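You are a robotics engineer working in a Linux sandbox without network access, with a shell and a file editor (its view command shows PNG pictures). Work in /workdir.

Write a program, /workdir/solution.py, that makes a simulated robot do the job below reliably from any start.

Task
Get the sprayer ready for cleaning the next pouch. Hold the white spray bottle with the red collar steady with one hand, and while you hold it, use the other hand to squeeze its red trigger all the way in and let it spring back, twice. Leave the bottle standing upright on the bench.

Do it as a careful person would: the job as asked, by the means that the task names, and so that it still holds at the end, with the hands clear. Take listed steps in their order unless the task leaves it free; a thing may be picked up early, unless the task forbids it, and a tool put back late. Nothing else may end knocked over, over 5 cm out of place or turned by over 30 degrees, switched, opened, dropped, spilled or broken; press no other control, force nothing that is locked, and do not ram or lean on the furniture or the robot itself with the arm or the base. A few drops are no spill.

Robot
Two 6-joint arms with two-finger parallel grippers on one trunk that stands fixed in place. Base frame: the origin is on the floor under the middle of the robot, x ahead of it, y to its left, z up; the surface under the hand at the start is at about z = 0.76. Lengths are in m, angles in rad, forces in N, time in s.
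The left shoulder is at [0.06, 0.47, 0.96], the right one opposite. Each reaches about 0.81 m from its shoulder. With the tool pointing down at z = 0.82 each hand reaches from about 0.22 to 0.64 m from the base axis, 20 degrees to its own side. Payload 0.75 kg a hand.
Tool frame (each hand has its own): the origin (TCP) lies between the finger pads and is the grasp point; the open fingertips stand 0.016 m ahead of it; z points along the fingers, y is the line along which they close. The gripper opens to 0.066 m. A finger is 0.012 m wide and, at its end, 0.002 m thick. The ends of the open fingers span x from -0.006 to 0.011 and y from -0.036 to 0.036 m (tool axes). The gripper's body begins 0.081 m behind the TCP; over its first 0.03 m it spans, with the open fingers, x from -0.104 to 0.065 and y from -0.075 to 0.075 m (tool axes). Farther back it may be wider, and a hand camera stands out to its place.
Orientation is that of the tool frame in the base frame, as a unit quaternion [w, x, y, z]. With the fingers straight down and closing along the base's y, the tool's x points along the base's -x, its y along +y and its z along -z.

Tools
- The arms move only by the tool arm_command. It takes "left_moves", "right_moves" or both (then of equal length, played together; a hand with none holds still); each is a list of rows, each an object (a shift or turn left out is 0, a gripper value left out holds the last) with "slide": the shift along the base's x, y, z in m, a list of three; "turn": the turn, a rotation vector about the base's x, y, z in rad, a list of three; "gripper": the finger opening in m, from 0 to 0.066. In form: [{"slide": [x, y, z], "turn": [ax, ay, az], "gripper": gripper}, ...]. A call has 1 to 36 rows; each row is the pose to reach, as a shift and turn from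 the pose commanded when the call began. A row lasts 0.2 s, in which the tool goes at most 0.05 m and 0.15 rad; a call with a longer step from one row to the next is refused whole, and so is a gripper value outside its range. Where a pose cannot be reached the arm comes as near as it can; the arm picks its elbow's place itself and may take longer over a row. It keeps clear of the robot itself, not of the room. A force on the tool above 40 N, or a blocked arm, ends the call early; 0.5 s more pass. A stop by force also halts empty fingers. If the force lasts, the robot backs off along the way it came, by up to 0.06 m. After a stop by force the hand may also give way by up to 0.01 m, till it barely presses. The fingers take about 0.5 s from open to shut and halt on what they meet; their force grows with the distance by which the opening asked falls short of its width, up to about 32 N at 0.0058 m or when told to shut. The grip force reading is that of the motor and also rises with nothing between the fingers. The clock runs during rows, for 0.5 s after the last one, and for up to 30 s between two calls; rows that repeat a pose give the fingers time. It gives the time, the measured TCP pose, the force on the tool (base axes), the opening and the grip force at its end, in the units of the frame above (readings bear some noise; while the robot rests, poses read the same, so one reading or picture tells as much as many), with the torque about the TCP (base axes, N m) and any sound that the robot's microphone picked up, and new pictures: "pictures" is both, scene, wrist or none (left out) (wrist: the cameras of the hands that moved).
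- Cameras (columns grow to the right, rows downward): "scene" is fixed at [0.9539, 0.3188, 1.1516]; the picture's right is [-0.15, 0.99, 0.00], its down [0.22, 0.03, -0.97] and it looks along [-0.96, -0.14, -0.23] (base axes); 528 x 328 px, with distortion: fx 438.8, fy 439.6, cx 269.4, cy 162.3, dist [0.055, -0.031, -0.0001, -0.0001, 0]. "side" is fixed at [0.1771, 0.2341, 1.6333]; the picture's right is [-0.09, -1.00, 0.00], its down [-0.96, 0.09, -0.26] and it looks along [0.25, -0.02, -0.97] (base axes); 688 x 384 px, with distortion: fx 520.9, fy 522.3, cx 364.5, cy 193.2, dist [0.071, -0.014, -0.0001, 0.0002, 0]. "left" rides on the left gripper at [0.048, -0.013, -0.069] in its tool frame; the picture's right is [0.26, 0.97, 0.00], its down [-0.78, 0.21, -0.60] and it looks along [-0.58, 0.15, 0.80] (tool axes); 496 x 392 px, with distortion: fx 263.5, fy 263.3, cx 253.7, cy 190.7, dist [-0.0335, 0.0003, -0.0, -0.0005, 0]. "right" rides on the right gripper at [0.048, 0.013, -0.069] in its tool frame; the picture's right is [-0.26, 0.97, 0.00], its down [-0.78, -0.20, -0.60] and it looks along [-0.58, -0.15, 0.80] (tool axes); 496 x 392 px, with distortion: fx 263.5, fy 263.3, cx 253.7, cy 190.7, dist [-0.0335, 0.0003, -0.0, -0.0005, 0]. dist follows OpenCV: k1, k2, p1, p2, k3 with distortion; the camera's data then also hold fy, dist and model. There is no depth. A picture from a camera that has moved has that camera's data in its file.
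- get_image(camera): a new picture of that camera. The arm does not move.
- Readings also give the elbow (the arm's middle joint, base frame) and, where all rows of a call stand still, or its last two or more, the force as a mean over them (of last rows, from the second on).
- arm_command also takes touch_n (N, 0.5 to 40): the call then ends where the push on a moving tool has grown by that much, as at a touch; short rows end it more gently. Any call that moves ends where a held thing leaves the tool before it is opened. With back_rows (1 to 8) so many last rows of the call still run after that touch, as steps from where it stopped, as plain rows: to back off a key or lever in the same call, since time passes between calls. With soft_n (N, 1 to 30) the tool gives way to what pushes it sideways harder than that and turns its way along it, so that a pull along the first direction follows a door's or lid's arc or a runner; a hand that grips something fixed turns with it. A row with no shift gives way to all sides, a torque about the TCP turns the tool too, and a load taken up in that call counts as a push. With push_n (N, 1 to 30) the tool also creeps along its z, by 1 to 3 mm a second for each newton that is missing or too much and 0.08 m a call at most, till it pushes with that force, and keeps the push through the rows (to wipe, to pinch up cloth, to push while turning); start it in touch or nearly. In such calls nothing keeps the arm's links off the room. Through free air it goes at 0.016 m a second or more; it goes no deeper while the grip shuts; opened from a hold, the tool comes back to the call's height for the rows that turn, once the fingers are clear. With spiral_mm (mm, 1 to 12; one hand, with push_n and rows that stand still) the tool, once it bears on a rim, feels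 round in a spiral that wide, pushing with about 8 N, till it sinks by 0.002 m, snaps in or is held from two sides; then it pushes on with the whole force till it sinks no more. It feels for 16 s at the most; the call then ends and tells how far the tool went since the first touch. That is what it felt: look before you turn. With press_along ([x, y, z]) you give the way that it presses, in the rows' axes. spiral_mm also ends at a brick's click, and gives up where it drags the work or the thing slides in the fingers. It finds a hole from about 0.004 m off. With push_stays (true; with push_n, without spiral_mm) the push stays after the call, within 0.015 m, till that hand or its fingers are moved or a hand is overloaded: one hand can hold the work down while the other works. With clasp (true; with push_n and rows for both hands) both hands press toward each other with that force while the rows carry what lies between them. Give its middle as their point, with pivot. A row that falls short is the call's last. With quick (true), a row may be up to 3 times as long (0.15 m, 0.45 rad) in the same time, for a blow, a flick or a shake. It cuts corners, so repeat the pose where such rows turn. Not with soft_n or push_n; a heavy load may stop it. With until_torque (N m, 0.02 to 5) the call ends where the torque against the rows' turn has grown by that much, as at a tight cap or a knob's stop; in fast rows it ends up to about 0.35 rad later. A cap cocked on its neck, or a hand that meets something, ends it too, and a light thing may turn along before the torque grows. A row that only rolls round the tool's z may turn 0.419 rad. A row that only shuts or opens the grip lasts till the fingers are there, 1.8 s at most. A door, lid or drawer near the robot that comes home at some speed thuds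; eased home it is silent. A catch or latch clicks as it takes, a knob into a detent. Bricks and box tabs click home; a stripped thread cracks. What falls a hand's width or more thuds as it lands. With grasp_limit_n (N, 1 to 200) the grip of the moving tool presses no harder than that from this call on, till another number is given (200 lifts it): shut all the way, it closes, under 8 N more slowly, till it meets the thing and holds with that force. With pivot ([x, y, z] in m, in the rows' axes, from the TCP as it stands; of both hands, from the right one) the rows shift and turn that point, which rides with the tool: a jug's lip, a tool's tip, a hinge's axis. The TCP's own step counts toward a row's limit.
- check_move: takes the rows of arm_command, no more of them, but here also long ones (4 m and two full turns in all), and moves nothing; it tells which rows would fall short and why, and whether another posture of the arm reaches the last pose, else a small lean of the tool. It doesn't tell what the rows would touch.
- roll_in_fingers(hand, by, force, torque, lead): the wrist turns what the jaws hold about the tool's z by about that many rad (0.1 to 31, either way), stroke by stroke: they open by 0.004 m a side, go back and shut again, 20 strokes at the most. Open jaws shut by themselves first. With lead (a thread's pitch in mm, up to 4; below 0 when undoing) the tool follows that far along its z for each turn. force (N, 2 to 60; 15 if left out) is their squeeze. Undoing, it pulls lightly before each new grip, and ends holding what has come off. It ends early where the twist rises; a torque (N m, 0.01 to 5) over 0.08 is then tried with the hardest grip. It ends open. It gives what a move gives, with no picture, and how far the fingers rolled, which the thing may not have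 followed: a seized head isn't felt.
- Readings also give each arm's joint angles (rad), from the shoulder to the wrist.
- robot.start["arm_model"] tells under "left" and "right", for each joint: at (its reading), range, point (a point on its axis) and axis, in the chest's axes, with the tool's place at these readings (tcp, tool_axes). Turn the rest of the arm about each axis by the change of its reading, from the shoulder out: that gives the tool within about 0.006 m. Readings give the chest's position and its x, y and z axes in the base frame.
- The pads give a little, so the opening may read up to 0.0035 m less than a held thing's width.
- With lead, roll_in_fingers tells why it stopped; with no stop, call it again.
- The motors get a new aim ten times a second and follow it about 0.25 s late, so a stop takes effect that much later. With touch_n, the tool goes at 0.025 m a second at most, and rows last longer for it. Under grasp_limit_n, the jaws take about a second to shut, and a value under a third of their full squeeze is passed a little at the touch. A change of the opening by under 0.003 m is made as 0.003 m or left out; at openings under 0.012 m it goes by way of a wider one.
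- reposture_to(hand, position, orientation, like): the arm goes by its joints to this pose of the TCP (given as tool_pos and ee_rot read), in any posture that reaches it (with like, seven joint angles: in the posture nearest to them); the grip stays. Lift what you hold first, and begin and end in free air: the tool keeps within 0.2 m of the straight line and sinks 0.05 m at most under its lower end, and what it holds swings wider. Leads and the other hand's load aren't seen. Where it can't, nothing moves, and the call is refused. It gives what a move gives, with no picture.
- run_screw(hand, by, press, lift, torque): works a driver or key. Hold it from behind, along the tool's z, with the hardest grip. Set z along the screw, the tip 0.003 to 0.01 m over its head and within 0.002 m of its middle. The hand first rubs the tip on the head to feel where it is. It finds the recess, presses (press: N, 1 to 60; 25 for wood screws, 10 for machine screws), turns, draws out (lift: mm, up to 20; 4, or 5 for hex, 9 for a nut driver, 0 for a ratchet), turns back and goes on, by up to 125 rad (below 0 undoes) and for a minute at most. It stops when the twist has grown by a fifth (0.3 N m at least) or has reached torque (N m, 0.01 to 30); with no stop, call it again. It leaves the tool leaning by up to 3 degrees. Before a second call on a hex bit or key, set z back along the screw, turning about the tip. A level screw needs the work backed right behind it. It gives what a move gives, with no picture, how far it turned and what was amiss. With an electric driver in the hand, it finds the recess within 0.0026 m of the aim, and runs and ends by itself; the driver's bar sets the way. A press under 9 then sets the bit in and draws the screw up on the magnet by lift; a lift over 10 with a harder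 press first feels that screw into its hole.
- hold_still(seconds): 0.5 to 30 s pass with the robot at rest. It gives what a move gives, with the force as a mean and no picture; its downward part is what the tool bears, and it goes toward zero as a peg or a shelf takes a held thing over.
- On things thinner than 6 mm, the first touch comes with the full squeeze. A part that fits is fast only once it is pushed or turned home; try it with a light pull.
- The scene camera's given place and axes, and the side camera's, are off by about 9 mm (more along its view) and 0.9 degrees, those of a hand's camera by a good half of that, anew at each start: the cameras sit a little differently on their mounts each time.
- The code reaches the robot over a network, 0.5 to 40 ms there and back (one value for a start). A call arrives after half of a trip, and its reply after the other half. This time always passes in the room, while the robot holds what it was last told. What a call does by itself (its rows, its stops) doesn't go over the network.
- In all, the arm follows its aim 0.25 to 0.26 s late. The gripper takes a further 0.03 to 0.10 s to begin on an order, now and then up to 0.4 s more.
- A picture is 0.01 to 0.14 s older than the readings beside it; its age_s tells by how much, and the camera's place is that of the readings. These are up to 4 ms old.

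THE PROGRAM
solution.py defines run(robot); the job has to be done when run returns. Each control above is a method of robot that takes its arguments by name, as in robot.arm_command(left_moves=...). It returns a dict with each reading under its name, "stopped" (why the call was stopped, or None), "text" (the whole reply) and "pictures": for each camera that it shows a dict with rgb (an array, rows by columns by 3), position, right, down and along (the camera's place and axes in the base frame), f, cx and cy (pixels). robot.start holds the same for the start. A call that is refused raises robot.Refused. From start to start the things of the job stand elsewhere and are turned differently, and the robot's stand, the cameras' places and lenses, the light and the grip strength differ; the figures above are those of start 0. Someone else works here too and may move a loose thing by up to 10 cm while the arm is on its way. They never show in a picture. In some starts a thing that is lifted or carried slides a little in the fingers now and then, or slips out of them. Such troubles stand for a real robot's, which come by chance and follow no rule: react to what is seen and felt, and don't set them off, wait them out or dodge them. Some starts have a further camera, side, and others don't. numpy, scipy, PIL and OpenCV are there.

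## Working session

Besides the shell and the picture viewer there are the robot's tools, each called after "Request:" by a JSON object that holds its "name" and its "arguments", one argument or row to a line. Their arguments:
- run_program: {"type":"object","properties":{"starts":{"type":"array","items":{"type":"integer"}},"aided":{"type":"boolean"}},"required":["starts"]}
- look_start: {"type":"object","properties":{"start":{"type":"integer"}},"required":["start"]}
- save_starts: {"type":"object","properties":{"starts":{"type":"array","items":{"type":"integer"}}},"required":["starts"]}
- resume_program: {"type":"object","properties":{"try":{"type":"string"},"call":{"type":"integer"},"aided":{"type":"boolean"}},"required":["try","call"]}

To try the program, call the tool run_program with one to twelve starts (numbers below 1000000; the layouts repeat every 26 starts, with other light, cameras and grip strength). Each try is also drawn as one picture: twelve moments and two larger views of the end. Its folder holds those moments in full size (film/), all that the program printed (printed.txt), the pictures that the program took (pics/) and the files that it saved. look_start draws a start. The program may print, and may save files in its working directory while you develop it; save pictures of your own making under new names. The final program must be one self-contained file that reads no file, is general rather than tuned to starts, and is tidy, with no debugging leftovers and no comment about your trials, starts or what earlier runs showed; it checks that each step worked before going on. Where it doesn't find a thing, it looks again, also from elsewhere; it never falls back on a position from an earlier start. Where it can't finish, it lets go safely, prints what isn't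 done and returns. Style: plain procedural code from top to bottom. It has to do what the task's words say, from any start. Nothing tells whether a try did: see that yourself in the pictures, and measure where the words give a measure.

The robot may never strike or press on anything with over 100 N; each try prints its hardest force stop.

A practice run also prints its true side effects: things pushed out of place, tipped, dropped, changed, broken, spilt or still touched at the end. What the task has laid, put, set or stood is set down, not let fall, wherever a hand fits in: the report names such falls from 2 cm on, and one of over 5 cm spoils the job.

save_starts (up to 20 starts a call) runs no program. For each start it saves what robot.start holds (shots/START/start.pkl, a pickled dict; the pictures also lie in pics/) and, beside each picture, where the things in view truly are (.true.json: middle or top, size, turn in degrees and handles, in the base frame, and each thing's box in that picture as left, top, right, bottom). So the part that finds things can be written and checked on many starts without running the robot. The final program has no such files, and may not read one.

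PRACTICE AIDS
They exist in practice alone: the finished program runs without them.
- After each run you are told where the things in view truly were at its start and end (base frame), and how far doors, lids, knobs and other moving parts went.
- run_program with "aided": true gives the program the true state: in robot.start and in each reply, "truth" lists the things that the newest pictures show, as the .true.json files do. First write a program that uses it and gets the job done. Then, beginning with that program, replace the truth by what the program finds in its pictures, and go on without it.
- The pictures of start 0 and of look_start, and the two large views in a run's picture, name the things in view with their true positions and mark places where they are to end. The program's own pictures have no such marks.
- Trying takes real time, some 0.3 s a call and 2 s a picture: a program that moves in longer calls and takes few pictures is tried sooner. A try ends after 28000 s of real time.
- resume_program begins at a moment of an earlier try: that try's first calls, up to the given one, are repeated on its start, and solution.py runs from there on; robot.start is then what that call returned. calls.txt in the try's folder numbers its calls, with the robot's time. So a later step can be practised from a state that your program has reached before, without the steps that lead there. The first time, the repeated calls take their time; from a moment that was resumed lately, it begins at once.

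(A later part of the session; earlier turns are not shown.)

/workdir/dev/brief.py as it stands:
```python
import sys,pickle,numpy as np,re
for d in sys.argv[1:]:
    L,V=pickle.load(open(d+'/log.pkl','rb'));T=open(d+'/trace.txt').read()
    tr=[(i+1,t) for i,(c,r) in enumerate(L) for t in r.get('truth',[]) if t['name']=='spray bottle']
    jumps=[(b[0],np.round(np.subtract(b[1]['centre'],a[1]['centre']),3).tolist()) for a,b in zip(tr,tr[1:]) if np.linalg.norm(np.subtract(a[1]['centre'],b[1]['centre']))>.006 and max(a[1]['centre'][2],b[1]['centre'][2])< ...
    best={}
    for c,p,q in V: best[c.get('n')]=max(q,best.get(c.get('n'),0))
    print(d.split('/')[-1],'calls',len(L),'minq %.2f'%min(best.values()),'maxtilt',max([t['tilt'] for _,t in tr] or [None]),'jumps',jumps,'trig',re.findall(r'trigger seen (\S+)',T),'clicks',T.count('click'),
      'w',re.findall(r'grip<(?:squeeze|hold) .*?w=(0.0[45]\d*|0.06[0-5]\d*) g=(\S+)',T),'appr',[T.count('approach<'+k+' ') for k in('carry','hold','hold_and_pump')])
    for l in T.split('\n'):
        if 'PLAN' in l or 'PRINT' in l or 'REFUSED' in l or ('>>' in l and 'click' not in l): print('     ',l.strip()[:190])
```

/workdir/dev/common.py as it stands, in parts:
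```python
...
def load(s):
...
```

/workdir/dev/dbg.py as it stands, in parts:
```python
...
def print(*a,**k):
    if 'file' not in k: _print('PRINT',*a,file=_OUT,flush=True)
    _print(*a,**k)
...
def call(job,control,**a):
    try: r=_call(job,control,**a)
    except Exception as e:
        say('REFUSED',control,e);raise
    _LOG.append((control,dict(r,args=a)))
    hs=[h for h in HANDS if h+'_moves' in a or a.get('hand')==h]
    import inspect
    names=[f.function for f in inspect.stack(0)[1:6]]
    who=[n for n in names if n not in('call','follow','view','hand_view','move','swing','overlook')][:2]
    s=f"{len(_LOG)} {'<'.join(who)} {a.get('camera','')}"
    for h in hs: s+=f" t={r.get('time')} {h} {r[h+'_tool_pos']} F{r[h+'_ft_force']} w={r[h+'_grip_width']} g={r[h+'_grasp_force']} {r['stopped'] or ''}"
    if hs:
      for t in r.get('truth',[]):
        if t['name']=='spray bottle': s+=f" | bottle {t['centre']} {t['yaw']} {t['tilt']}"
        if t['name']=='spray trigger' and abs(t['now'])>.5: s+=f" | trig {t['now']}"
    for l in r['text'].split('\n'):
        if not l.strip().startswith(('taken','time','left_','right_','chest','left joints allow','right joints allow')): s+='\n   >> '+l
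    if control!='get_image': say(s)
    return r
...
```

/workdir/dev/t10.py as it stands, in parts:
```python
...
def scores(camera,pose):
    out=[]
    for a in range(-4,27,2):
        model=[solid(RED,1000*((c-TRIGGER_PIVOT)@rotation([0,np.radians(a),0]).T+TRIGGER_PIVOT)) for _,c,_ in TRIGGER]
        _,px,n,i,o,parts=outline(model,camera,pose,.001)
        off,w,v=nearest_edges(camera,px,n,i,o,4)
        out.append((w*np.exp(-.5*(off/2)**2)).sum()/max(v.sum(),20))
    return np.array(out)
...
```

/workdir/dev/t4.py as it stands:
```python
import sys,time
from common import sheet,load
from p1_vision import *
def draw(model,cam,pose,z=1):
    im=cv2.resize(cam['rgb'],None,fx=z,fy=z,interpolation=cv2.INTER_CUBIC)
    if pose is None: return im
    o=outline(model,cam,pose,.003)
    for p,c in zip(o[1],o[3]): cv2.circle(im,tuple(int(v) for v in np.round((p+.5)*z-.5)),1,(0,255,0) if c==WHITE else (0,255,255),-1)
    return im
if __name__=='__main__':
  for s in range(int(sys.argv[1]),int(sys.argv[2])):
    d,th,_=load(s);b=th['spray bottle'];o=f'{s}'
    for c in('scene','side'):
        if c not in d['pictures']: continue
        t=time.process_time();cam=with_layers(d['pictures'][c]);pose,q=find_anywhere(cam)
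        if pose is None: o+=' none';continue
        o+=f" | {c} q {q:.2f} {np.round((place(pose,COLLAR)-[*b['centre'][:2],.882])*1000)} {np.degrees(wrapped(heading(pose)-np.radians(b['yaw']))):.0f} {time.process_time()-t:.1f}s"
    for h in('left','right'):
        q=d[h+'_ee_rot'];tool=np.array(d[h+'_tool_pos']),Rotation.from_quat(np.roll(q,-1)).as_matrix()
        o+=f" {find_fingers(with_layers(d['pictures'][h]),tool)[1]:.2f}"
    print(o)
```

```bash
cd /workdir; python dev/brief.py runs/010_*; cut -c1-330 runs/010_start22/trace.txt | head -75
```

```text
010_start0 calls 108 minq 0.65 maxtilt 2 jumps [] trig ['20', '0', '20', '0'] clicks 2 w [('0.0628', '31.8'), ('0.0482', '32.0'), ('0.0482', '32.2')] appr [4, 8, 4]
      PLAN left ([0.0, 0.0, -1.0], [0.0, -0.06, 0.0], 172)
      PLAN left ([0.0, 0.0, -1.0], [0.002, 0.059, 0.0], -172)
010_start1 calls 102 minq 0.57 maxtilt 2 jumps [] trig ['18', '0', '18', '0'] clicks 2 w [('0.0626', '33.2'), ('0.0479', '32.6'), ('0.0478', '32.6'), ('0.0658', '0.3')] appr [4, 5, 4]
      PLAN right ([-0.0, 0.0, -1.0], [0.0, 0.0, 0.0], 179)
      PLAN right ([-0.0, 0.0, -1.0], [-0.0, 0.009, 0.0], -179)
010_start12 calls 45 minq 0.61 maxtilt 0 jumps [] trig ['20', '0', '20', '0'] clicks 2 w [('0.0628', '30.5'), ('0.0481', '29.8'), ('0.0479', '30.3'), ('0.0658', '0.2')] appr [0, 5, 4]
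010_start2 calls 93 minq 0.58 maxtilt 1 jumps [] trig ['20', '0', '20', '0'] clicks 2 w [('0.0626', '33.7'), ('0.0483', '32.3'), ('0.0659', '0.2'), ('0.0483', '32.7'), ('0.0659', '0.2')] appr [4, 5, 4]
      PLAN left ([0.0, 0.0, -1.0], [0.0, -0.04, 0.0], 76)
      PLAN left ([0.0, 0.0, -1.0], [-0.004, 0.037, 0.0], -76)
010_start20 calls 94 minq 0.26 maxtilt 8 jumps [] trig ['20', '0', '20', '0'] clicks 2 w [('0.0626', '33.6'), ('0.0483', '33.2'), ('0.0479', '32.4')] appr [4, 5, 4]
      PLAN left ([0.0, 0.0, -1.0], [0.06, 0.0, 0.0], -44)
      PLAN left ([0.0, 0.0, -1.0], [-0.061, -0.001, 0.0], 44)
010_start22 calls 115 minq 0.55 maxtilt 1 jumps [(13, [-0.006, 0.009, 0.0])] trig ['20', '0', '20', '0'] clicks 2 w [('0.0628', '27.4'), ('0.0483', '27.0'), ('0.0659', '0.1'), ('0.0481', '27.0'), ('0.0659', '0.0')] appr [4, 5, 5]
      PLAN left ([0.64, 0.0, -0.77], [-0.02, 0.0, 0.0], 63)
      PRINT TROUBLE 15 hold_and_pump the bottle has slipped
      PLAN left ([0.5, 0.0, -0.87], [-0.02, 0.0, 0.0], 62)
      >> stops so far: 1, the hardest at 40 N
      >> stopped in row 5 (left hand): the force on the tool passed its limit at 40 N (the readings are from after the stop); the commanded pose is now the measured one
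      PRINT TROUBLE 37 hold_and_pump the left arm was stopped: stopped in row 5 (left hand): the force on the tool passed its limit at 40 N (the readings are from after the stop); the com
      >> stops so far: 1, the hardest at 40 N
      >> stops so far: 1, the hardest at 40 N
      >> stops so far: 1, the hardest at 40 N
      >> stops so far: 1, the hardest at 40 N
      >> stops so far: 1, the hardest at 40 N
      >> stops so far: 1, the hardest at 40 N
      >> stops so far: 1, the hardest at 40 N
      >> stops so far: 1, the hardest at 40 N
      >> stops so far: 1, the hardest at 40 N
      >> stops so far: 1, the hardest at 40 N
      >> stops so far: 1, the hardest at 40 N
      >> stops so far: 1, the hardest at 40 N
      >> stops so far: 1, the hardest at 40 N
      >> stops so far: 1, the hardest at 40 N
      >> stops so far: 1, the hardest at 40 N
      >> stops so far: 1, the hardest at 40 N
      >> stops so far: 1, the hardest at 40 N
      >> stops so far: 1, the hardest at 40 N
      >> stops so far: 1, the hardest at 40 N
      >> stops so far: 1, the hardest at 40 N
      >> stops so far: 1, the hardest at 40 N
      >> stops so far: 1, the hardest at 40 N
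      >> stops so far: 1, the hardest at 40 N
      >> stops so far: 1, the hardest at 40 N
      >> stops so far: 1, the hardest at 40 N
      >> stops so far: 1, the hardest at 40 N
      >> stops so far: 1, the hardest at 40 N
      >> stops so far: 1, the hardest at 40 N
      >> stops so far: 1, the hardest at 40 N
      >> stops so far: 1, the hardest at 40 N
      >> stops so far: 1, the hardest at 40 N
      >> stops so far: 1, the hardest at 40 N
      >> stops so far: 1, the hardest at 40 N
      >> stops so far: 1, the hardest at 40 N
      >> stops so far: 1, the hardest at 40 N
      PLAN left None
      PRINT TROUBLE 94 put_back the bottle's place is out of reach
      >> stops so far: 1, the hardest at 40 N
      >> stops so far: 1, the hardest at 40 N
      PLAN left None
      PRINT TROUBLE 98 put_back the bottle's place is out of reach
      >> stops so far: 1, the hardest at 40 N
      >> stops so far: 1, the hardest at 40 N
      PLAN left None
      PRINT TROUBLE 102 put_back the bottle's place is out of reach
      >> stops so far: 1, the hardest at 40 N
      >> stops so far: 1, the hardest at 40 N
      PLAN left None
      PRINT TROUBLE 106 put_back the bottle's place is out of reach
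      >> stops so far: 1, the hardest at 40 N
      >> stops so far: 1, the hardest at 40 N
      PLAN left None
      PRINT TROUBLE 110 put_back the bottle's place is out of reach
      >> stops so far: 1, the hardest at 40 N
      >> stops so far: 1, the hardest at 40 N
      PLAN left None
      PRINT TROUBLE 114 put_back the bottle's place is out of reach
      >> stops so far: 1, the hardest at 40 N
      PRINT Not done: leaving the bottle upright in its place; the bottle's place is out of reach.
1 park<locate  t=2.0 left [0.1898, 0.2904, 1.0462] F[7.2, -8.0, 6.6] w=0.0659 g=0.1  | bottle [0.5, 0.049, 0.823] -33.0 0
2 park<locate  t=4.0 right [0.1898, -0.2904, 1.0463] F[5.1, 10.2, 6.6] w=0.0659 g=0.1  | bottle [0.5, 0.049, 0.823] -33.0 0
   3 fit side q=0.87 collar [0.4991, 0.0525, 0.8769] yaw -32.6 tilt 0.4
4 look_from_above<present  t=5.9 left [0.402, 0.1427, 1.0437] F[-13.3, 12.7, -7.4] w=0.0659 g=0.0  | bottle [0.5, 0.049, 0.823] -33.0 0
   5 fit left q=0.58 collar [0.4936, 0.0386, 0.8722] yaw -31.1 tilt 5.3 tips [-124.7, 29.7, 286.4]
   5 fit left q=0.75 collar [0.4896, 0.0413, 0.8767] yaw -31.0 tilt 5.3 tips [-122.1, 28.8, 280.5]
   PLAN left ([0.64, 0.0, -0.77], [-0.02, 0.0, 0.0], 63)
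6 carry<present  t=8.8 left [0.4627, 0.0665, 0.9719] F[2.0, -2.8, 6.2] w=0.0659 g=0.0  | bottle [0.5, 0.049, 0.823] -33.0 0
   7 fit left q=0.17 collar [0.4791, 0.0457, 0.8819] yaw -32.5 tilt 6.0 tips [-14.2, 0.2, 198.5]
   7 fit left q=0.70 collar [0.5003, 0.0619, 0.8771] yaw -29.9 tilt 5.3 tips [-30.0, -22.9, 199.6]
8 approach<carry  t=11.0 left [0.4839, 0.0763, 0.9494] F[-13.4, 11.9, -2.0] w=0.0659 g=0.1  | bottle [0.5, 0.049, 0.823] -33.0 0
   9 fit left q=0.79 collar [0.5017, 0.0603, 0.8802] yaw -29.8 tilt 5.5 tips [-18.9, -1.0, 175.6]
10 approach<carry  t=13.7 left [0.5004, 0.0667, 0.9294] F[-13.5, 11.3, -0.1] w=0.0659 g=0.0  | bottle [0.5, 0.049, 0.823] -33.0 0
   11 fit left q=0.65 collar [0.5029, 0.061, 0.8813] yaw -29.8 tilt 5.7 tips [0.3, -0.5, 155.2]
12 grip<carry  t=15.9 left [0.5016, 0.066, 0.9299] F[-13.6, 12.9, 0.1] w=0.0187 g=27.0  | bottle [0.5, 0.048, 0.823] -33.0 0
13 carry<present  t=17.2 left [0.4992, 0.0702, 0.9434] F[-0.6, 0.5, -9.0] w=0.0204 g=0.1  | bottle [0.494, 0.057, 0.823] -32.0 0
   14 fit left q=0.20 collar [0.5006, 0.0673, 0.8935] yaw -23.6 tilt 4.4 tips [2.3, -2.0, 156.9]
   14 fit left q=0.66 collar [0.4955, 0.0675, 0.8815] yaw -28.4 tilt 5.7 tips [6.2, -1.3, 169.3]
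15 set_down<carry  t=19.7 left [0.5036, 0.0676, 0.943] F[8.3, -6.9, 15.1] w=0.0168 g=27.3  | bottle [0.497, 0.053, 0.823] -33.0 1
PRINT TROUBLE 15 hold_and_pump the bottle has slipped
16 grip<withdraw  t=21.6 left [0.4997, 0.07, 0.9283] F[-2.9, 4.0, 2.7] w=0.0659 g=0.0  | bottle [0.497, 0.054, 0.823] -33.0 0
17 withdraw<attempt  t=23.9 left [0.4756, 0.0845, 0.9654] F[14.4, -13.1, -2.0] w=0.0659 g=0.1  | bottle [0.497, 0.054, 0.823] -33.0 0
18 withdraw<attempt  t=25.5 left [0.4395, 0.1195, 1.0103] F[13.1, -12.8, -0.5] w=0.0659 g=0.0  | bottle [0.497, 0.054, 0.823] -33.0 0
19 park<withdraw  t=27.0 left [0.1923, 0.29, 1.0467] F[7.4, -7.0, 4.5] w=0.0659 g=0.0  | bottle [0.497, 0.054, 0.823] -33.0 0
   20 fit side q=0.89 collar [0.4963, 0.0577, 0.8766] yaw -32.4 tilt 0.4
21 look_from_above<present  t=28.9 left [0.3982, 0.1475, 1.0438] F[-12.3, 11.5, -7.3] w=0.0659 g=0.1  | bottle [0.497, 0.054, 0.823] -33.0 0
   22 fit left q=0.38 collar [0.4944, 0.0427, 0.8695] yaw -30.8 tilt 3.0 tips [-131.3, 34.9, 286.1]
   22 fit left q=0.75 collar [0.4867, 0.0463, 0.8762] yaw -30.6 tilt 5.2 tips [-123.0, 29.2, 280.6]
   PLAN left ([0.5, 0.0, -0.87], [-0.02, 0.0, 0.0], 62)
23 carry<present  t=31.3 left [0.4661, 0.0648, 0.9778] F[1.4, 0.6, 5.7] w=0.0659 g=0.1  | bottle [0.497, 0.054, 0.823] -33.0 0
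   24 fit left q=0.13 collar [0.4847, 0.0499, 0.874] yaw -29.9 tilt 5.6 tips [-15.4, -5.8, 210.6]
   24 fit left q=0.73 collar [0.4931, 0.061, 0.8784] yaw -30.7 tilt 5.6 tips [-22.7, -19.4, 203.7]
25 approach<carry  t=33.5 left [0.4846, 0.0768, 0.9539] F[-16.0, 13.3, -2.7] w=0.0659 g=0.0  | bottle [0.497, 0.054, 0.823] -33.0 0
   26 fit left q=0.90 collar [0.4953, 0.0604, 0.8821] yaw -30.3 tilt 5.7 tips [-15.4, 2.0, 177.8]
27 approach<carry  t=36.2 left [0.4991, 0.0659, 0.9332] F[-14.6, 14.4, -2.0] w=0.0659 g=0.0  | bottle [0.497, 0.054, 0.823] -33.0 0
   28 fit left q=0.82 collar [0.4965, 0.0616, 0.8826] yaw -30.6 tilt 6.0 tips [2.7, 0.2, 157.0]
29 grip<carry  t=38.3 left [0.5003, 0.0652, 0.9332] F[-2.2, 4.0, 3.8] w=0.017 g=26.9  | bottle [0.498, 0.053, 0.823] -33.0 0
30 carry<present  t=39.9 left [0.4973, 0.0679, 0.9425] F[-0.2, 0.4, -11.4] w=0.017 g=27.2  | bottle [0.495, 0.058, 0.832] -33.0 1
31 carry<present  t=41.0 left [0.4982, 0.0644, 0.9502] F[0.8, -1.3, -10.1] w=0.017 g=27.3  | bottle [0.496, 0.052, 0.84] -33.0 0
   32 fit left q=0.79 collar [0.4952, 0.0601, 0.8996] yaw -29.7 tilt 6.6 tips [3.0, -0.1, 157.0]
33 carry<present  t=43.4 left [0.4867, 0.065, 0.9483] F[-14.8, 19.6, -5.7] w=0.017 g=27.2  | bottle [0.49, 0.055, 0.843] -2.0 1
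   34 fit left q=0.83 collar [0.4844, 0.0626, 0.8975] yaw 0.8 tilt 5.4 tips [3.0, -0.2, 157.1]
35 carry<present  t=45.6 left [0.4797, 0.0619, 0.9497] F[-20.0, 27.9, -7.8] w=0.017 g=26.8  | bottle [0.482, 0.054, 0.846] 32.0 1
   36 fit left q=0.86 collar [0.4769, 0.0598, 0.8989] yaw 33.2 tilt 6.0 tips [2.9, -0.1, 157.0]
37 set_down<carry  t=47.1 left [0.4793, 0.0619, 0.9487] F[-20.2, 26.3, -9.1] w=0.017 g=27.1 stopped in row 5 (left hand): the force on the tool passed its limit at 40 N (the readings are from after the stop); the commanded pose is now the measured one | bottle [0.483, 0.053, 0.845] 32.0 1
   >> stops so far: 1, the hardest at 40 N
   >> stopped in row 5 (left hand): the force on the tool passed its limit at 40 N (the readings are from after the stop); the commanded pose is now the measured one
PRINT TROUBLE 37 hold_and_pump the left arm was stopped: stopped in row 5 (left hand): the force on the tool passed its limit at 40 N (the readings are from after the stop); the com
38 grip<withdraw  t=48.9 left [0.4796, 0.0616, 0.9485] F[0.8, -3.8, 1.8] w=0.0655 g=0.0  | bottle [0.485, 0.053, 0.823] 31.0 0
   >> stops so far: 1, the hardest at 40 N
39 withdraw<attempt  t=51.0 left [0.4638, 0.0549, 0.9634] F[-6.0, 8.7, -2.2] w=0.0655 g=0.0  | bottle [0.485, 0.053, 0.823] 31.0 0
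   >> stops so far: 1, the hardest at 40 N
40 withdraw<attempt  t=52.8 left [0.4617, 0.0536, 1.0021] F[-0.9, 1.8, -5.5] w=0.0655 g=0.0  | bottle [0.485, 0.053, 0.823] 31.0 0
   >> stops so far: 1, the hardest at 40 N
41 withdraw<attempt  t=54.2 left [0.4627, 0.0525, 0.9774] F[-8.5, 13.0, -2.9] w=0.0655 g=0.0  | bottle [0.485, 0.053, 0.823] 31.0 0
   >> stops so far: 1, the hardest at 40 N
42 withdraw<attempt  t=55.7 left [0.4303, 0.0868, 1.0146] F[16.6, -24.4, 6.3] w=0.0655 g=0.2  | bottle [0.485, 0.053, 0.823] 31.0 0
   >> stops so far: 1, the hardest at 40 N
43 park<withdraw  t=57.9 left [0.1906, 0.2908, 1.0468] F[6.4, -8.0, 6.9] w=0.0655 g=0.0  | bottle [0.485, 0.053, 0.823] 31.0 0
   >> stops so far: 1, the hardest at 40 N
   44 fit side q=0.87 collar [0.4837, 0.0565, 0.8779] yaw 32.4 tilt 0.8
45 look_from_above<present  t=59.7 left [0.3862, 0.1483, 1.0438] F[-12.8, 11.4, -6.8] w=0.0655 g=0.0  | bottle [0.485, 0.053, 0.823] 31.0 0
   >> stops so far: 1, the hardest at 40 N
   46 fit left q=0.35 collar [0.4757, 0.0483, 0.8778] yaw 38.1 tilt 1.1 tips [-6.9, 132.5, 273.7]
   46 fit left q=0.77 collar [0.4704, 0.0482, 0.8805] yaw 32.2 tilt 6.1 tips [-33.6, 130.0, 266.5]
47 park<locate  t=61.9 left [0.1906, 0.2909, 1.0464] F[7.7, -6.7, 6.1] w=0.0655 g=0.0  | bottle [0.485, 0.053, 0.823] 31.0 0
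   >> stops so far: 1, the hardest at 40 N
   48 fit side q=0.87 collar [0.4837, 0.0565, 0.8779] yaw 32.4 tilt 0.8
49 face_bottle<hold  t=64.8 right [0.4382, -0.0268, 1.0008] F[-11.6, -9.4, 2.2] w=0.0659 g=0.1  | bottle [0.485, 0.053, 0.823] 31.0 0
   >> stops so far: 1, the hardest at 40 N
50 face_bottle<hold  t=66.7 right [0.4397, -0.0248, 0.896] F[-0.5, -1.2, 6.3] w=0.0659 g=0.1  | bottle [0.485, 0.053, 0.823] 31.0 0
   >> stops so far: 1, the hardest at 40 N
   51 fit right q=0.21 collar [0.4883, 0.0701, 0.8865] yaw 40.6 tilt 2.5 tips [-85.6, -35.1, 122.2]
   51 fit right q=0.78 collar [0.471, 0.0603, 0.8841] yaw 33.8 tilt 1.5 tips [-61.1, -46.4, 125.6]
52 approach<hold  t=68.8 right [0.4364, -0.0075, 0.8766] F[-10.3, -9.9, 5.7] w=0.0659 g=0.1  | bottle [0.485, 0.053, 0.823] 31.0 0
```

```bash
cd /workdir; cut -c1-190 runs/010_start1/trace.txt | head -42
```

```text
1 park<locate  t=2.8 left [0.1895, 0.2908, 1.0472] F[3.5, -7.4, 6.7] w=0.066 g=0.0  | bottle [0.4, -0.1, 0.823] -145.0 0
2 park<locate  t=4.3 right [0.1904, -0.2916, 1.0468] F[6.3, 5.5, 6.0] w=0.066 g=0.1  | bottle [0.4, -0.1, 0.823] -145.0 0
   3 fit side q=0.97 collar [0.4056, -0.0987, 0.8896] yaw -144.9 tilt 0.2
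4 look_from_above<present  t=5.8 right [0.3126, -0.1956, 1.0447] F[-8.0, -6.9, -4.3] w=0.066 g=0.1  | bottle [0.4, -0.1, 0.823] -145.0 0
   5 fit right q=0.21 collar [0.3972, -0.105, 0.902] yaw -131.7 tilt 3.2 tips [122.8, 4.0, 250.1]
   5 fit right q=0.84 collar [0.4072, -0.112, 0.8803] yaw -147.3 tilt 2.2 tips [128.5, 24.3, 266.7]
   PLAN right ([-0.0, 0.0, -1.0], [0.0, 0.0, 0.0], 179)
6 carry<present  t=8.5 right [0.4105, -0.1071, 0.9869] F[-15.5, -14.9, -6.1] w=0.066 g=0.1  | bottle [0.4, -0.1, 0.823] -145.0 0
   7 fit right q=0.63 collar [0.4035, -0.106, 0.8831] yaw -143.1 tilt 2.4 tips [1.1, 8.5, 209.7]
8 approach<carry  t=10.1 right [0.4039, -0.1019, 0.9639] F[3.0, 1.0, 6.0] w=0.066 g=0.1  | bottle [0.4, -0.1, 0.823] -145.0 0
   9 fit right q=0.76 collar [0.4029, -0.105, 0.8837] yaw -148.4 tilt 2.6 tips [2.8, 1.6, 186.2]
10 approach<carry  t=12.8 right [0.4044, -0.1016, 0.9333] F[-4.0, -6.0, 1.0] w=0.066 g=0.0  | bottle [0.4, -0.1, 0.823] -145.0 0
   11 fit right q=0.86 collar [0.4023, -0.1031, 0.8832] yaw -148.0 tilt 2.5 tips [2.1, 1.9, 156.1]
12 grip<carry  t=14.8 right [0.4042, -0.1023, 0.9317] F[-8.4, -10.0, -0.2] w=0.0168 g=32.8  | bottle [0.4, -0.101, 0.823] -145.0 1
13 carry<present  t=16.3 right [0.4047, -0.0998, 0.9507] F[2.5, 1.0, -10.1] w=0.0168 g=32.8  | bottle [0.4, -0.098, 0.842] -145.0 1
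   14 fit right q=0.90 collar [0.4037, -0.1027, 0.9024] yaw -148.2 tilt 1.9 tips [2.2, -0.2, 154.4]
15 carry<present  t=19.1 right [0.4036, -0.0991, 0.9533] F[6.3, 7.3, -3.9] w=0.0168 g=33.3  | bottle [0.399, -0.099, 0.845] -100.0 1
   16 fit right q=0.85 collar [0.4034, -0.1028, 0.9053] yaw -103.1 tilt 2.1 tips [2.1, -0.3, 154.1]
17 carry<present  t=21.7 right [0.4036, -0.0982, 0.9538] F[13.8, 15.0, 1.2] w=0.0168 g=32.9  | bottle [0.401, -0.099, 0.845] -56.0 1
   18 fit right q=0.90 collar [0.4051, -0.1018, 0.9056] yaw -58.9 tilt 2.7 tips [2.1, -0.3, 154.3]
19 carry<present  t=24.6 right [0.4004, -0.1003, 0.9441] F[6.3, 4.8, -3.7] w=0.0168 g=33.3  | bottle [0.398, -0.102, 0.835] -11.0 2
   20 fit right q=0.92 collar [0.4029, -0.1036, 0.8961] yaw -13.7 tilt 4.0 tips [2.1, -0.2, 154.1]
21 carry<present  t=27.2 right [0.3985, -0.1009, 0.9444] F[8.2, 8.8, -6.1] w=0.0168 g=32.7  | bottle [0.397, -0.102, 0.836] 34.0 2
   22 fit right q=0.89 collar [0.4008, -0.1027, 0.8962] yaw 31.6 tilt 3.9 tips [2.1, -0.2, 154.2]
23 set_down<carry  t=29.4 right [0.3983, -0.0999, 0.9321] F[8.7, 9.5, 15.2] w=0.0168 g=33.0  | bottle [0.396, -0.1, 0.824] 34.0 2
24 set_down<carry  t=30.7 right [0.3994, -0.0995, 0.9321] F[-2.2, -2.3, 13.0] w=0.0168 g=33.0  | bottle [0.397, -0.1, 0.824] 34.0 2
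25 grip<withdraw  t=32.7 right [0.3989, -0.1001, 0.9223] F[-3.7, -4.6, 2.1] w=0.066 g=0.1  | bottle [0.396, -0.102, 0.823] 34.0 0
26 withdraw<carry  t=34.8 right [0.4005, -0.0979, 0.9742] F[1.3, -1.1, -7.4] w=0.066 g=0.1  | bottle [0.396, -0.102, 0.823] 34.0 0
27 withdraw<carry  t=36.6 right [0.3642, -0.1346, 1.0066] F[11.9, 12.7, 1.4] w=0.066 g=0.1  | bottle [0.396, -0.102, 0.823] 34.0 0
28 park<withdraw  t=39.4 right [0.1896, -0.2915, 1.0467] F[3.7, 6.8, 6.5] w=0.066 g=0.0  | bottle [0.396, -0.102, 0.823] 34.0 0
   29 fit side q=0.92 collar [0.4034, -0.1011, 0.8858] yaw 34.5 tilt 0.3
30 face_bottle<hold  t=42.7 right [0.3639, -0.1828, 1.009] F[-0.9, 3.5, 5.2] w=0.066 g=0.1  | bottle [0.396, -0.102, 0.823] 34.0 0
31 face_bottle<hold  t=44.7 right [0.3634, -0.1842, 0.897] F[1.6, 2.0, 6.5] w=0.066 g=0.0  | bottle [0.396, -0.102, 0.823] 34.0 0
   32 fit right q=0.04 collar [0.4074, -0.0927, 0.8805] yaw 32.7 tilt 0.7 tips [-74.4, -45.9, 130.0]
   32 fit right q=0.87 collar [0.3871, -0.0935, 0.8739] yaw 36.3 tilt 2.7 tips [-60.8, -52.1, 135.4]
33 approach<hold  t=46.6 right [0.3578, -0.1624, 0.8666] F[-5.2, -4.7, 8.5] w=0.066 g=0.0  | bottle [0.396, -0.102, 0.823] 34.0 0
   34 fit right q=0.84 collar [0.3879, -0.0938, 0.874] yaw 36.8 tilt 2.8 tips [-52.6, -30.3, 104.9]
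35 approach<hold  t=48.0 right [0.3659, -0.1415, 0.8586] F[-5.8, -6.5, 6.7] w=0.066 g=0.1  | bottle [0.396, -0.102, 0.823] 34.0 0
   36 fit right q=0.91 collar [0.3886, -0.0936, 0.8743] yaw 36.8 tilt 2.8 tips [-34.0, -18.2, 96.8]
37 approach<hold  t=49.4 right [0.3748, -0.1236, 0.8511] F[-6.2, -6.2, 6.0] w=0.066 g=0.1  | bottle [0.396, -0.102, 0.823] 34.0 0
   38 fit right q=0.85 collar [0.3896, -0.093, 0.8752] yaw 36.1 tilt 2.7 tips [-16.7, -9.3, 88.7]
39 approach<hold  t=50.8 right [0.3824, -0.1082, 0.8465] F[-6.0, -6.2, 4.3] w=0.066 g=0.0  | bottle [0.396, -0.102, 0.823] 34.0 0
```

```bash
cd /workdir; sed -i "s/'click' not in l)/'click' not in l and 'stops so far' not in l)/" dev/brief.py; sed -i "s/'taken','time'/'stops so far','taken','time'/" dev/dbg.py; grep -nE "q=0.[0-4]|\] -?[0-9.]+ ([3-9]|[0-9][0-9])( |$)" runs/010_start20/trace.txt | cut -c1-170; echo; sed -n 12,30p runs/010_start20/trace.txt | cut -c1-170; cat > dev/t11.py <<'E'
import pickle,glob,numpy as np
R=[]
for d in glob.glob('runs/01*')+glob.glob('runs/009*'):
    L,V=pickle.load(open(d+'/log.pkl','rb'))
    for c,r in L:
        if c=='get_image': continue
        for h in('left','right'):
            if h+'_moves' in r['args'] or r['args'].get('hand')==h:
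                R.append((r[h+'_joint angles'][3]-.196,np.linalg.norm(r[h+'_ft_force']),r[h+'_grip_width']<.03))
R=np.array(R)
for lo in np.arange(.4,2.0,.1):
    m=(R[:,0]>=lo)&(R[:,0]<lo+.1)
    print(f'{lo:.1f}',m.sum(),np.sort(R[m&(R[:,2]==0),1])[-4:].round(),np.sort(R[m&(R[:,2]==1),1])[-4:].round())
E
python dev/t11.py
```

```text
4:   3 fit side q=0.18 collar [0.3603, 0.5357, 0.8277] yaw 101.3 tilt 0.2
5:   3 fit side q=0.22 collar [0.6109, 0.2361, 0.8664] yaw -140.9 tilt 0.5
6:   3 fit side q=0.26 collar [0.5302, 0.0692, 0.9291] yaw 165.5 tilt 0.1
7:   3 fit side q=0.17 collar [0.5361, 0.0302, 0.8751] yaw 101.8 tilt 0.1
31:   25 fit side q=0.22 collar [0.3435, 0.5403, 0.8962] yaw -125.8 tilt 0.1
32:   25 fit side q=0.21 collar [0.6096, 0.2362, 0.8681] yaw -140.7 tilt 0.5
33:   25 fit side q=0.26 collar [0.53, 0.0693, 0.9295] yaw 165.7 tilt 0.1
34:   25 fit side q=0.18 collar [0.5322, 0.0315, 0.8811] yaw 102.5 tilt 0.1
35:   25 fit side q=0.18 collar [0.5218, -0.072, 0.8993] yaw 122.3 tilt 0.1
37:   26 fit scene q=0.38 collar [0.5207, 0.2075, 0.8736] yaw 156.3 tilt 0.1
39:   26 fit scene q=0.33 collar [0.6651, 0.2786, 0.8787] yaw 8.5 tilt 0.2
40:   26 fit scene q=0.34 collar [0.3417, 0.0991, 0.8718] yaw -20.9 tilt 0.2
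59:   44 fit left q=0.09 collar [0.3438, 0.2134, 0.8825] yaw 24.3 tilt 0.8 tips [12.7, 76.7, 168.8]
90:   68 fit side q=0.20 collar [0.3329, 0.5325, 0.9127] yaw -124.2 tilt 0.1
91:   68 fit side q=0.20 collar [0.6089, 0.2362, 0.8691] yaw -140.5 tilt 0.5
92:   68 fit side q=0.26 collar [0.5275, 0.0699, 0.9328] yaw 165.3 tilt 0.1
93:   68 fit side q=0.18 collar [0.5392, 0.0292, 0.8705] yaw 102.0 tilt 0.1
94:   68 fit side q=0.17 collar [0.521, -0.0715, 0.8999] yaw 121.8 tilt 0.1
96:   69 fit scene q=0.39 collar [0.5387, 0.2057, 0.8673] yaw 154.7 tilt 0.0
98:   69 fit scene q=0.46 collar [0.6587, 0.2851, 0.8816] yaw -0.2 tilt 0.2
99:   69 fit scene q=0.36 collar [0.3449, 0.0983, 0.8705] yaw -18.9 tilt 0.2
119:87 grip<withdraw  t=111.5 left [0.2948, 0.2159, 0.9309] F[0.0, -0.9, 13.5] w=0.0658 g=0.1  | bottle [0.284, 0.215, 0.826] 66.0 8
124:   91 fit side q=0.18 collar [0.334, 0.5333, 0.911] yaw -124.6 tilt 0.1
125:   91 fit side q=0.19 collar [0.6086, 0.236, 0.8701] yaw -139.0 tilt 0.5
126:   91 fit side q=0.26 collar [0.5298, 0.0693, 0.9299] yaw 165.6 tilt 0.1
127:   91 fit side q=0.17 collar [0.5311, 0.0321, 0.8825] yaw 102.5 tilt 0.1

6 carry<present  t=12.9 left [0.2875, 0.2195, 0.9887] F[-9.6, 8.9, -4.4] w=0.0661 g=0.0  | bottle [0.287, 0.213, 0.823] 67.0 0
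   7 fit left q=0.83 collar [0.2843, 0.2118, 0.882] yaw 69.0 tilt 1.5 tips [1.8, 1.1, 212.8]
8 approach<carry  t=14.5 left [0.2873, 0.22, 0.9608] F[2.0, -1.1, 6.0] w=0.0661 g=0.0  | bottle [0.287, 0.213, 0.823] 67.0 0
   9 fit left q=0.87 collar [0.2851, 0.2122, 0.8823] yaw 68.9 tilt 1.4 tips [2.1, 1.1, 184.7]
10 approach<carry  t=16.9 left [0.2886, 0.2187, 0.9335] F[1.7, -0.7, 6.5] w=0.0661 g=0.1  | bottle [0.287, 0.213, 0.823] 67.0 0
   11 fit left q=0.87 collar [0.2857, 0.2131, 0.8823] yaw 69.1 tilt 1.6 tips [0.9, -0.3, 157.4]
12 grip<carry  t=18.9 left [0.2885, 0.2188, 0.9332] F[-1.0, 0.1, 6.9] w=0.0168 g=32.8  | bottle [0.287, 0.213, 0.823] 67.0 0
13 carry<present  t=20.5 left [0.2877, 0.2191, 0.9476] F[1.8, -0.9, -12.8] w=0.0168 g=33.0  | bottle [0.286, 0.214, 0.837] 67.0 0
   14 fit left q=0.84 collar [0.2848, 0.2136, 0.8965] yaw 69.0 tilt 1.5 tips [1.0, -0.2, 157.2]
15 carry<present  t=22.4 left [0.3203, 0.2175, 0.9493] F[-9.8, 8.4, -5.8] w=0.0168 g=32.8  | bottle [0.318, 0.214, 0.839] 45.0 1
   16 fit left q=0.87 collar [0.3158, 0.213, 0.8983] yaw 47.1 tilt 1.4 tips [1.1, -0.2, 157.2]
17 carry<present  t=24.2 left [0.3517, 0.2167, 0.9499] F[-11.1, 7.9, -6.0] w=0.0168 g=33.0  | bottle [0.349, 0.214, 0.839] 23.0 1
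   18 fit left q=0.89 collar [0.3464, 0.2133, 0.8989] yaw 25.2 tilt 1.6 tips [1.1, -0.1, 157.1]
19 set_down<carry  t=26.5 left [0.3524, 0.2171, 0.9338] F[1.9, -1.0, 6.9] w=0.0168 g=33.4  | bottle [0.35, 0.214, 0.823] 23.0 1
20 set_down<carry  t=27.8 left [0.3542, 0.2166, 0.9333] F[-2.0, 2.3, 12.7] w=0.0168 g=33.0  | bottle [0.35, 0.213, 0.823] 23.0 0
21 grip<withdraw  t=29.5 left [0.3525, 0.2173, 0.9275] F[0.3, 0.3, 4.2] w=0.0658 g=0.1  | bottle [0.35, 0.213, 0.823] 23.0 0
22 withdraw<carry  t=31.6 left [0.3515, 0.2174, 0.9746] F[-0.3, -1.8, -8.8] w=0.0658 g=0.1  | bottle [0.35, 0.213, 0.823] 23.0 0
23 withdraw<carry  t=33.2 left [0.3167, 0.2512, 1.0101] F[11.0, -10.8, 1.2] w=0.0658 g=0.1  | bottle [0.35, 0.213, 0.823] 23.0 0
24 park<withdraw  t=34.8 left [0.1899, 0.2908, 1.0459] F[7.8, -6.6, 7.0] w=0.0658 g=0.1  | bottle [0.35, 0.213, 0.823] 23.0 0
0.4 0 [] []
0.5 0 [] []
0.6 1 [30.] []
0.7 2 [10. 22.] []
0.8 15 [18. 19. 20. 21.] [ 9. 10. 25. 30.]
0.9 23 [20. 20. 23. 26.] [20. 20. 21. 26.]
1.0 23 [21. 21. 25. 26.] [15. 18. 24. 24.]
1.1 26 [21. 21. 21. 23.] [20. 22. 23. 25.]
1.2 19 [16. 18. 19. 23.] [19. 19. 22. 22.]
1.3 23 [19. 19. 20. 21.] [ 6.  9. 13. 19.]
1.4 14 [16. 18. 19. 19.] []
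1.5 27 [16. 17. 17. 20.] [15. 15. 15. 21.]
1.6 39 [15. 15. 18. 19.] [15. 17. 17. 19.]
1.7 23 [15. 16. 17. 18.] [ 7. 13. 15. 17.]
1.8 6 [14. 14. 14. 18.] []
1.9 64 [15. 16. 16. 17.] []
```

```bash
cd /workdir; sed -n 100,135p runs/010_start20/trace.txt | cut -c1-170; python - <<'E'
import pickle
L,V=pickle.load(open('runs/010_start22/log.pkl','rb'))
for n in(27,33,35,37): print(L[n-1][1]['left_joint angles'],L[n-1][1]['left_ft_force'])
print(L[12][1]['text'])
E
cd dev; sed -i 's/,parts=outline/=outline/; s/, *_ *= *outline/=outline/' t4.py; grep -n "outline" t4.py
```

```text
70 look_from_above<put_back  t=89.9 left [0.2449, 0.3003, 1.0454] F[-8.0, 6.0, -5.6] w=0.0661 g=0.1  | bottle [0.353, 0.214, 0.823] 23.0 0
   71 fit left q=0.74 collar [0.3493, 0.2131, 0.879] yaw 25.3 tilt 2.4 tips [-63.8, 124.9, 268.8]
   71 fit left q=0.74 collar [0.3493, 0.2131, 0.879] yaw 25.3 tilt 2.4 tips [-63.8, 124.9, 268.8]
   PLAN left ([0.0, 0.0, -1.0], [-0.061, -0.001, 0.0], 44)
72 carry<put_back  t=94.1 left [0.3589, 0.2167, 0.9896] F[-11.8, 8.7, -6.2] w=0.0661 g=0.0  | bottle [0.353, 0.214, 0.823] 23.0 0
   73 fit left q=0.89 collar [0.3495, 0.2115, 0.8828] yaw 25.0 tilt 2.0 tips [3.1, -0.6, 213.2]
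74 approach<carry  t=95.9 left [0.3569, 0.2157, 0.9626] F[2.8, -0.6, 6.1] w=0.0661 g=0.1  | bottle [0.353, 0.214, 0.823] 23.0 0
   75 fit left q=0.90 collar [0.3503, 0.2125, 0.8825] yaw 25.1 tilt 2.1 tips [0.8, -1.1, 186.3]
76 approach<carry  t=98.5 left [0.3571, 0.2158, 0.9316] F[0.0, -2.2, 5.9] w=0.0661 g=0.1  | bottle [0.353, 0.214, 0.823] 23.0 0
   77 fit left q=0.93 collar [0.3513, 0.2136, 0.8827] yaw 25.3 tilt 2.1 tips [0.6, -1.1, 155.1]
78 grip<carry  t=100.5 left [0.3571, 0.2161, 0.9302] F[3.9, -2.1, 9.4] w=0.0168 g=33.3  | bottle [0.353, 0.213, 0.823] 23.0 0
79 carry<put_back  t=102.1 left [0.3567, 0.2159, 0.946] F[0.6, -1.3, -11.5] w=0.0168 g=32.7  | bottle [0.353, 0.214, 0.839] 23.0 0
   80 fit left q=0.89 collar [0.3512, 0.213, 0.8985] yaw 24.9 tilt 2.1 tips [0.5, -0.1, 153.7]
81 carry<put_back  t=104.0 left [0.326, 0.2178, 0.9486] F[13.4, -10.4, -1.9] w=0.0168 g=33.2  | bottle [0.323, 0.213, 0.841] 45.0 0
   82 fit left q=0.86 collar [0.3218, 0.2133, 0.901] yaw 47.2 tilt 2.0 tips [0.5, -0.1, 153.8]
83 carry<put_back  t=105.9 left [0.2944, 0.2176, 0.9479] F[12.3, -11.4, -2.5] w=0.0168 g=33.0  | bottle [0.293, 0.212, 0.841] 66.0 0
   84 fit left q=0.87 collar [0.2917, 0.2124, 0.9004] yaw 68.4 tilt 1.7 tips [0.5, -0.3, 153.6]
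85 set_down<carry  t=108.0 left [0.2945, 0.2173, 0.9319] F[0.0, -1.3, 5.2] w=0.0168 g=33.0  | bottle [0.293, 0.212, 0.825] 66.0 0
86 set_down<carry  t=109.4 left [0.2945, 0.2169, 0.9298] F[-0.5, 1.6, 14.5] w=0.0168 g=33.5  | bottle [0.293, 0.212, 0.823] 66.0 0
87 grip<withdraw  t=111.5 left [0.2948, 0.2159, 0.9309] F[0.0, -0.9, 13.5] w=0.0658 g=0.1  | bottle [0.284, 0.215, 0.826] 66.0 8
88 withdraw<carry  t=113.7 left [0.2939, 0.2176, 0.9732] F[0.9, -1.1, -8.7] w=0.0661 g=0.0  | bottle [0.291, 0.213, 0.823] 67.0 0
89 withdraw<carry  t=115.2 left [0.2632, 0.2549, 1.0099] F[9.0, -11.0, 1.3] w=0.0661 g=0.2  | bottle [0.291, 0.213, 0.823] 67.0 0
90 park<withdraw  t=117.4 left [0.1898, 0.2903, 1.0458] F[7.0, -8.1, 5.3] w=0.0661 g=0.1  | bottle [0.291, 0.213, 0.823] 67.0 0
   91 fit side q=0.79 collar [0.2895, 0.2094, 0.8867] yaw 66.5 tilt 0.3
   91 fit side q=0.18 collar [0.334, 0.5333, 0.911] yaw -124.6 tilt 0.1
   91 fit side q=0.19 collar [0.6086, 0.236, 0.8701] yaw -139.0 tilt 0.5
   91 fit side q=0.26 collar [0.5298, 0.0693, 0.9299] yaw 165.6 tilt 0.1
   91 fit side q=0.17 collar [0.5311, 0.0321, 0.8825] yaw 102.5 tilt 0.1
92 look_from_above<put_back  t=118.9 left [0.2036, 0.3043, 1.046] F[7.8, -10.7, 5.1] w=0.0661 g=0.1  | bottle [0.291, 0.213, 0.823] 67.0 0
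   93 fit left q=0.88 collar [0.2857, 0.2132, 0.8803] yaw 68.9 tilt 2.4 tips [52.5, 115.6, 268.4]
   93 fit left q=0.89 collar [0.2857, 0.2132, 0.8803] yaw 69.1 tilt 2.5 tips [52.7, 115.5, 268.4]
   94 fit side q=0.96 collar [0.2894, 0.2094, 0.887] yaw 66.7 tilt 0.3
[0.754, 0.564, 0.0, 1.253, -0.042, 0.829, 0.283] [-14.6, 14.4, -2.0]
[0.866, 0.639, 0.0, 1.059, -0.349, 1.141, 0.997] [-14.8, 19.6, -5.7]
[0.913, 0.913, 0.0, 0.539, -0.428, 1.639, 1.447] [-20.0, 27.9, -7.8]
[0.913, 0.904, 0.0, 0.56, -0.428, 1.625, 1.456] [-20.2, 26.3, -9.1]
time: 17.2
left_tool_pos: [0.4992, 0.0702, 0.9434]
left_ee_rot: [0.3, 0.228, 0.919, -0.119]
left_ft_force: [-0.6, 0.5, -9.0]
left_moment: [-0.15, -0.15, -0.01]
left_grip_width: 0.0204
left_grasp_force: 0.1
left_joint angles: [0.768, 0.473, 0.0, 1.433, -0.161, 0.592, 0.384]
left_elbow: [0.196, 0.3381, 1.2]
right_tool_pos: [0.1895, -0.2919, 1.0451]
right_ee_rot: [0.082, -0.45, 0.888, 0.042]
right_ft_force: [3.3, 5.6, 0.8]
right_moment: [-0.17, 0.08, -0.01]
right_grip_width: 0.0659
right_grasp_force: 0.0
right_joint angles: [0.942, -0.586, 0.0, 2.162, 0.0, 1.382, 0.002]
right_elbow: [-0.0081, -0.5641, 1.243]
left joints allow a turn about the tool's z of: [3.316, -2.618]
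chest position: [0.0001, 0.0001, 0.9601]
chest axes: [[1.0, 0.0, 0.0], [0.0, 1.0, 0.0], [0.0, 0.0, 1.0]]
7:    o=outline(model,cam,pose,.003)
```

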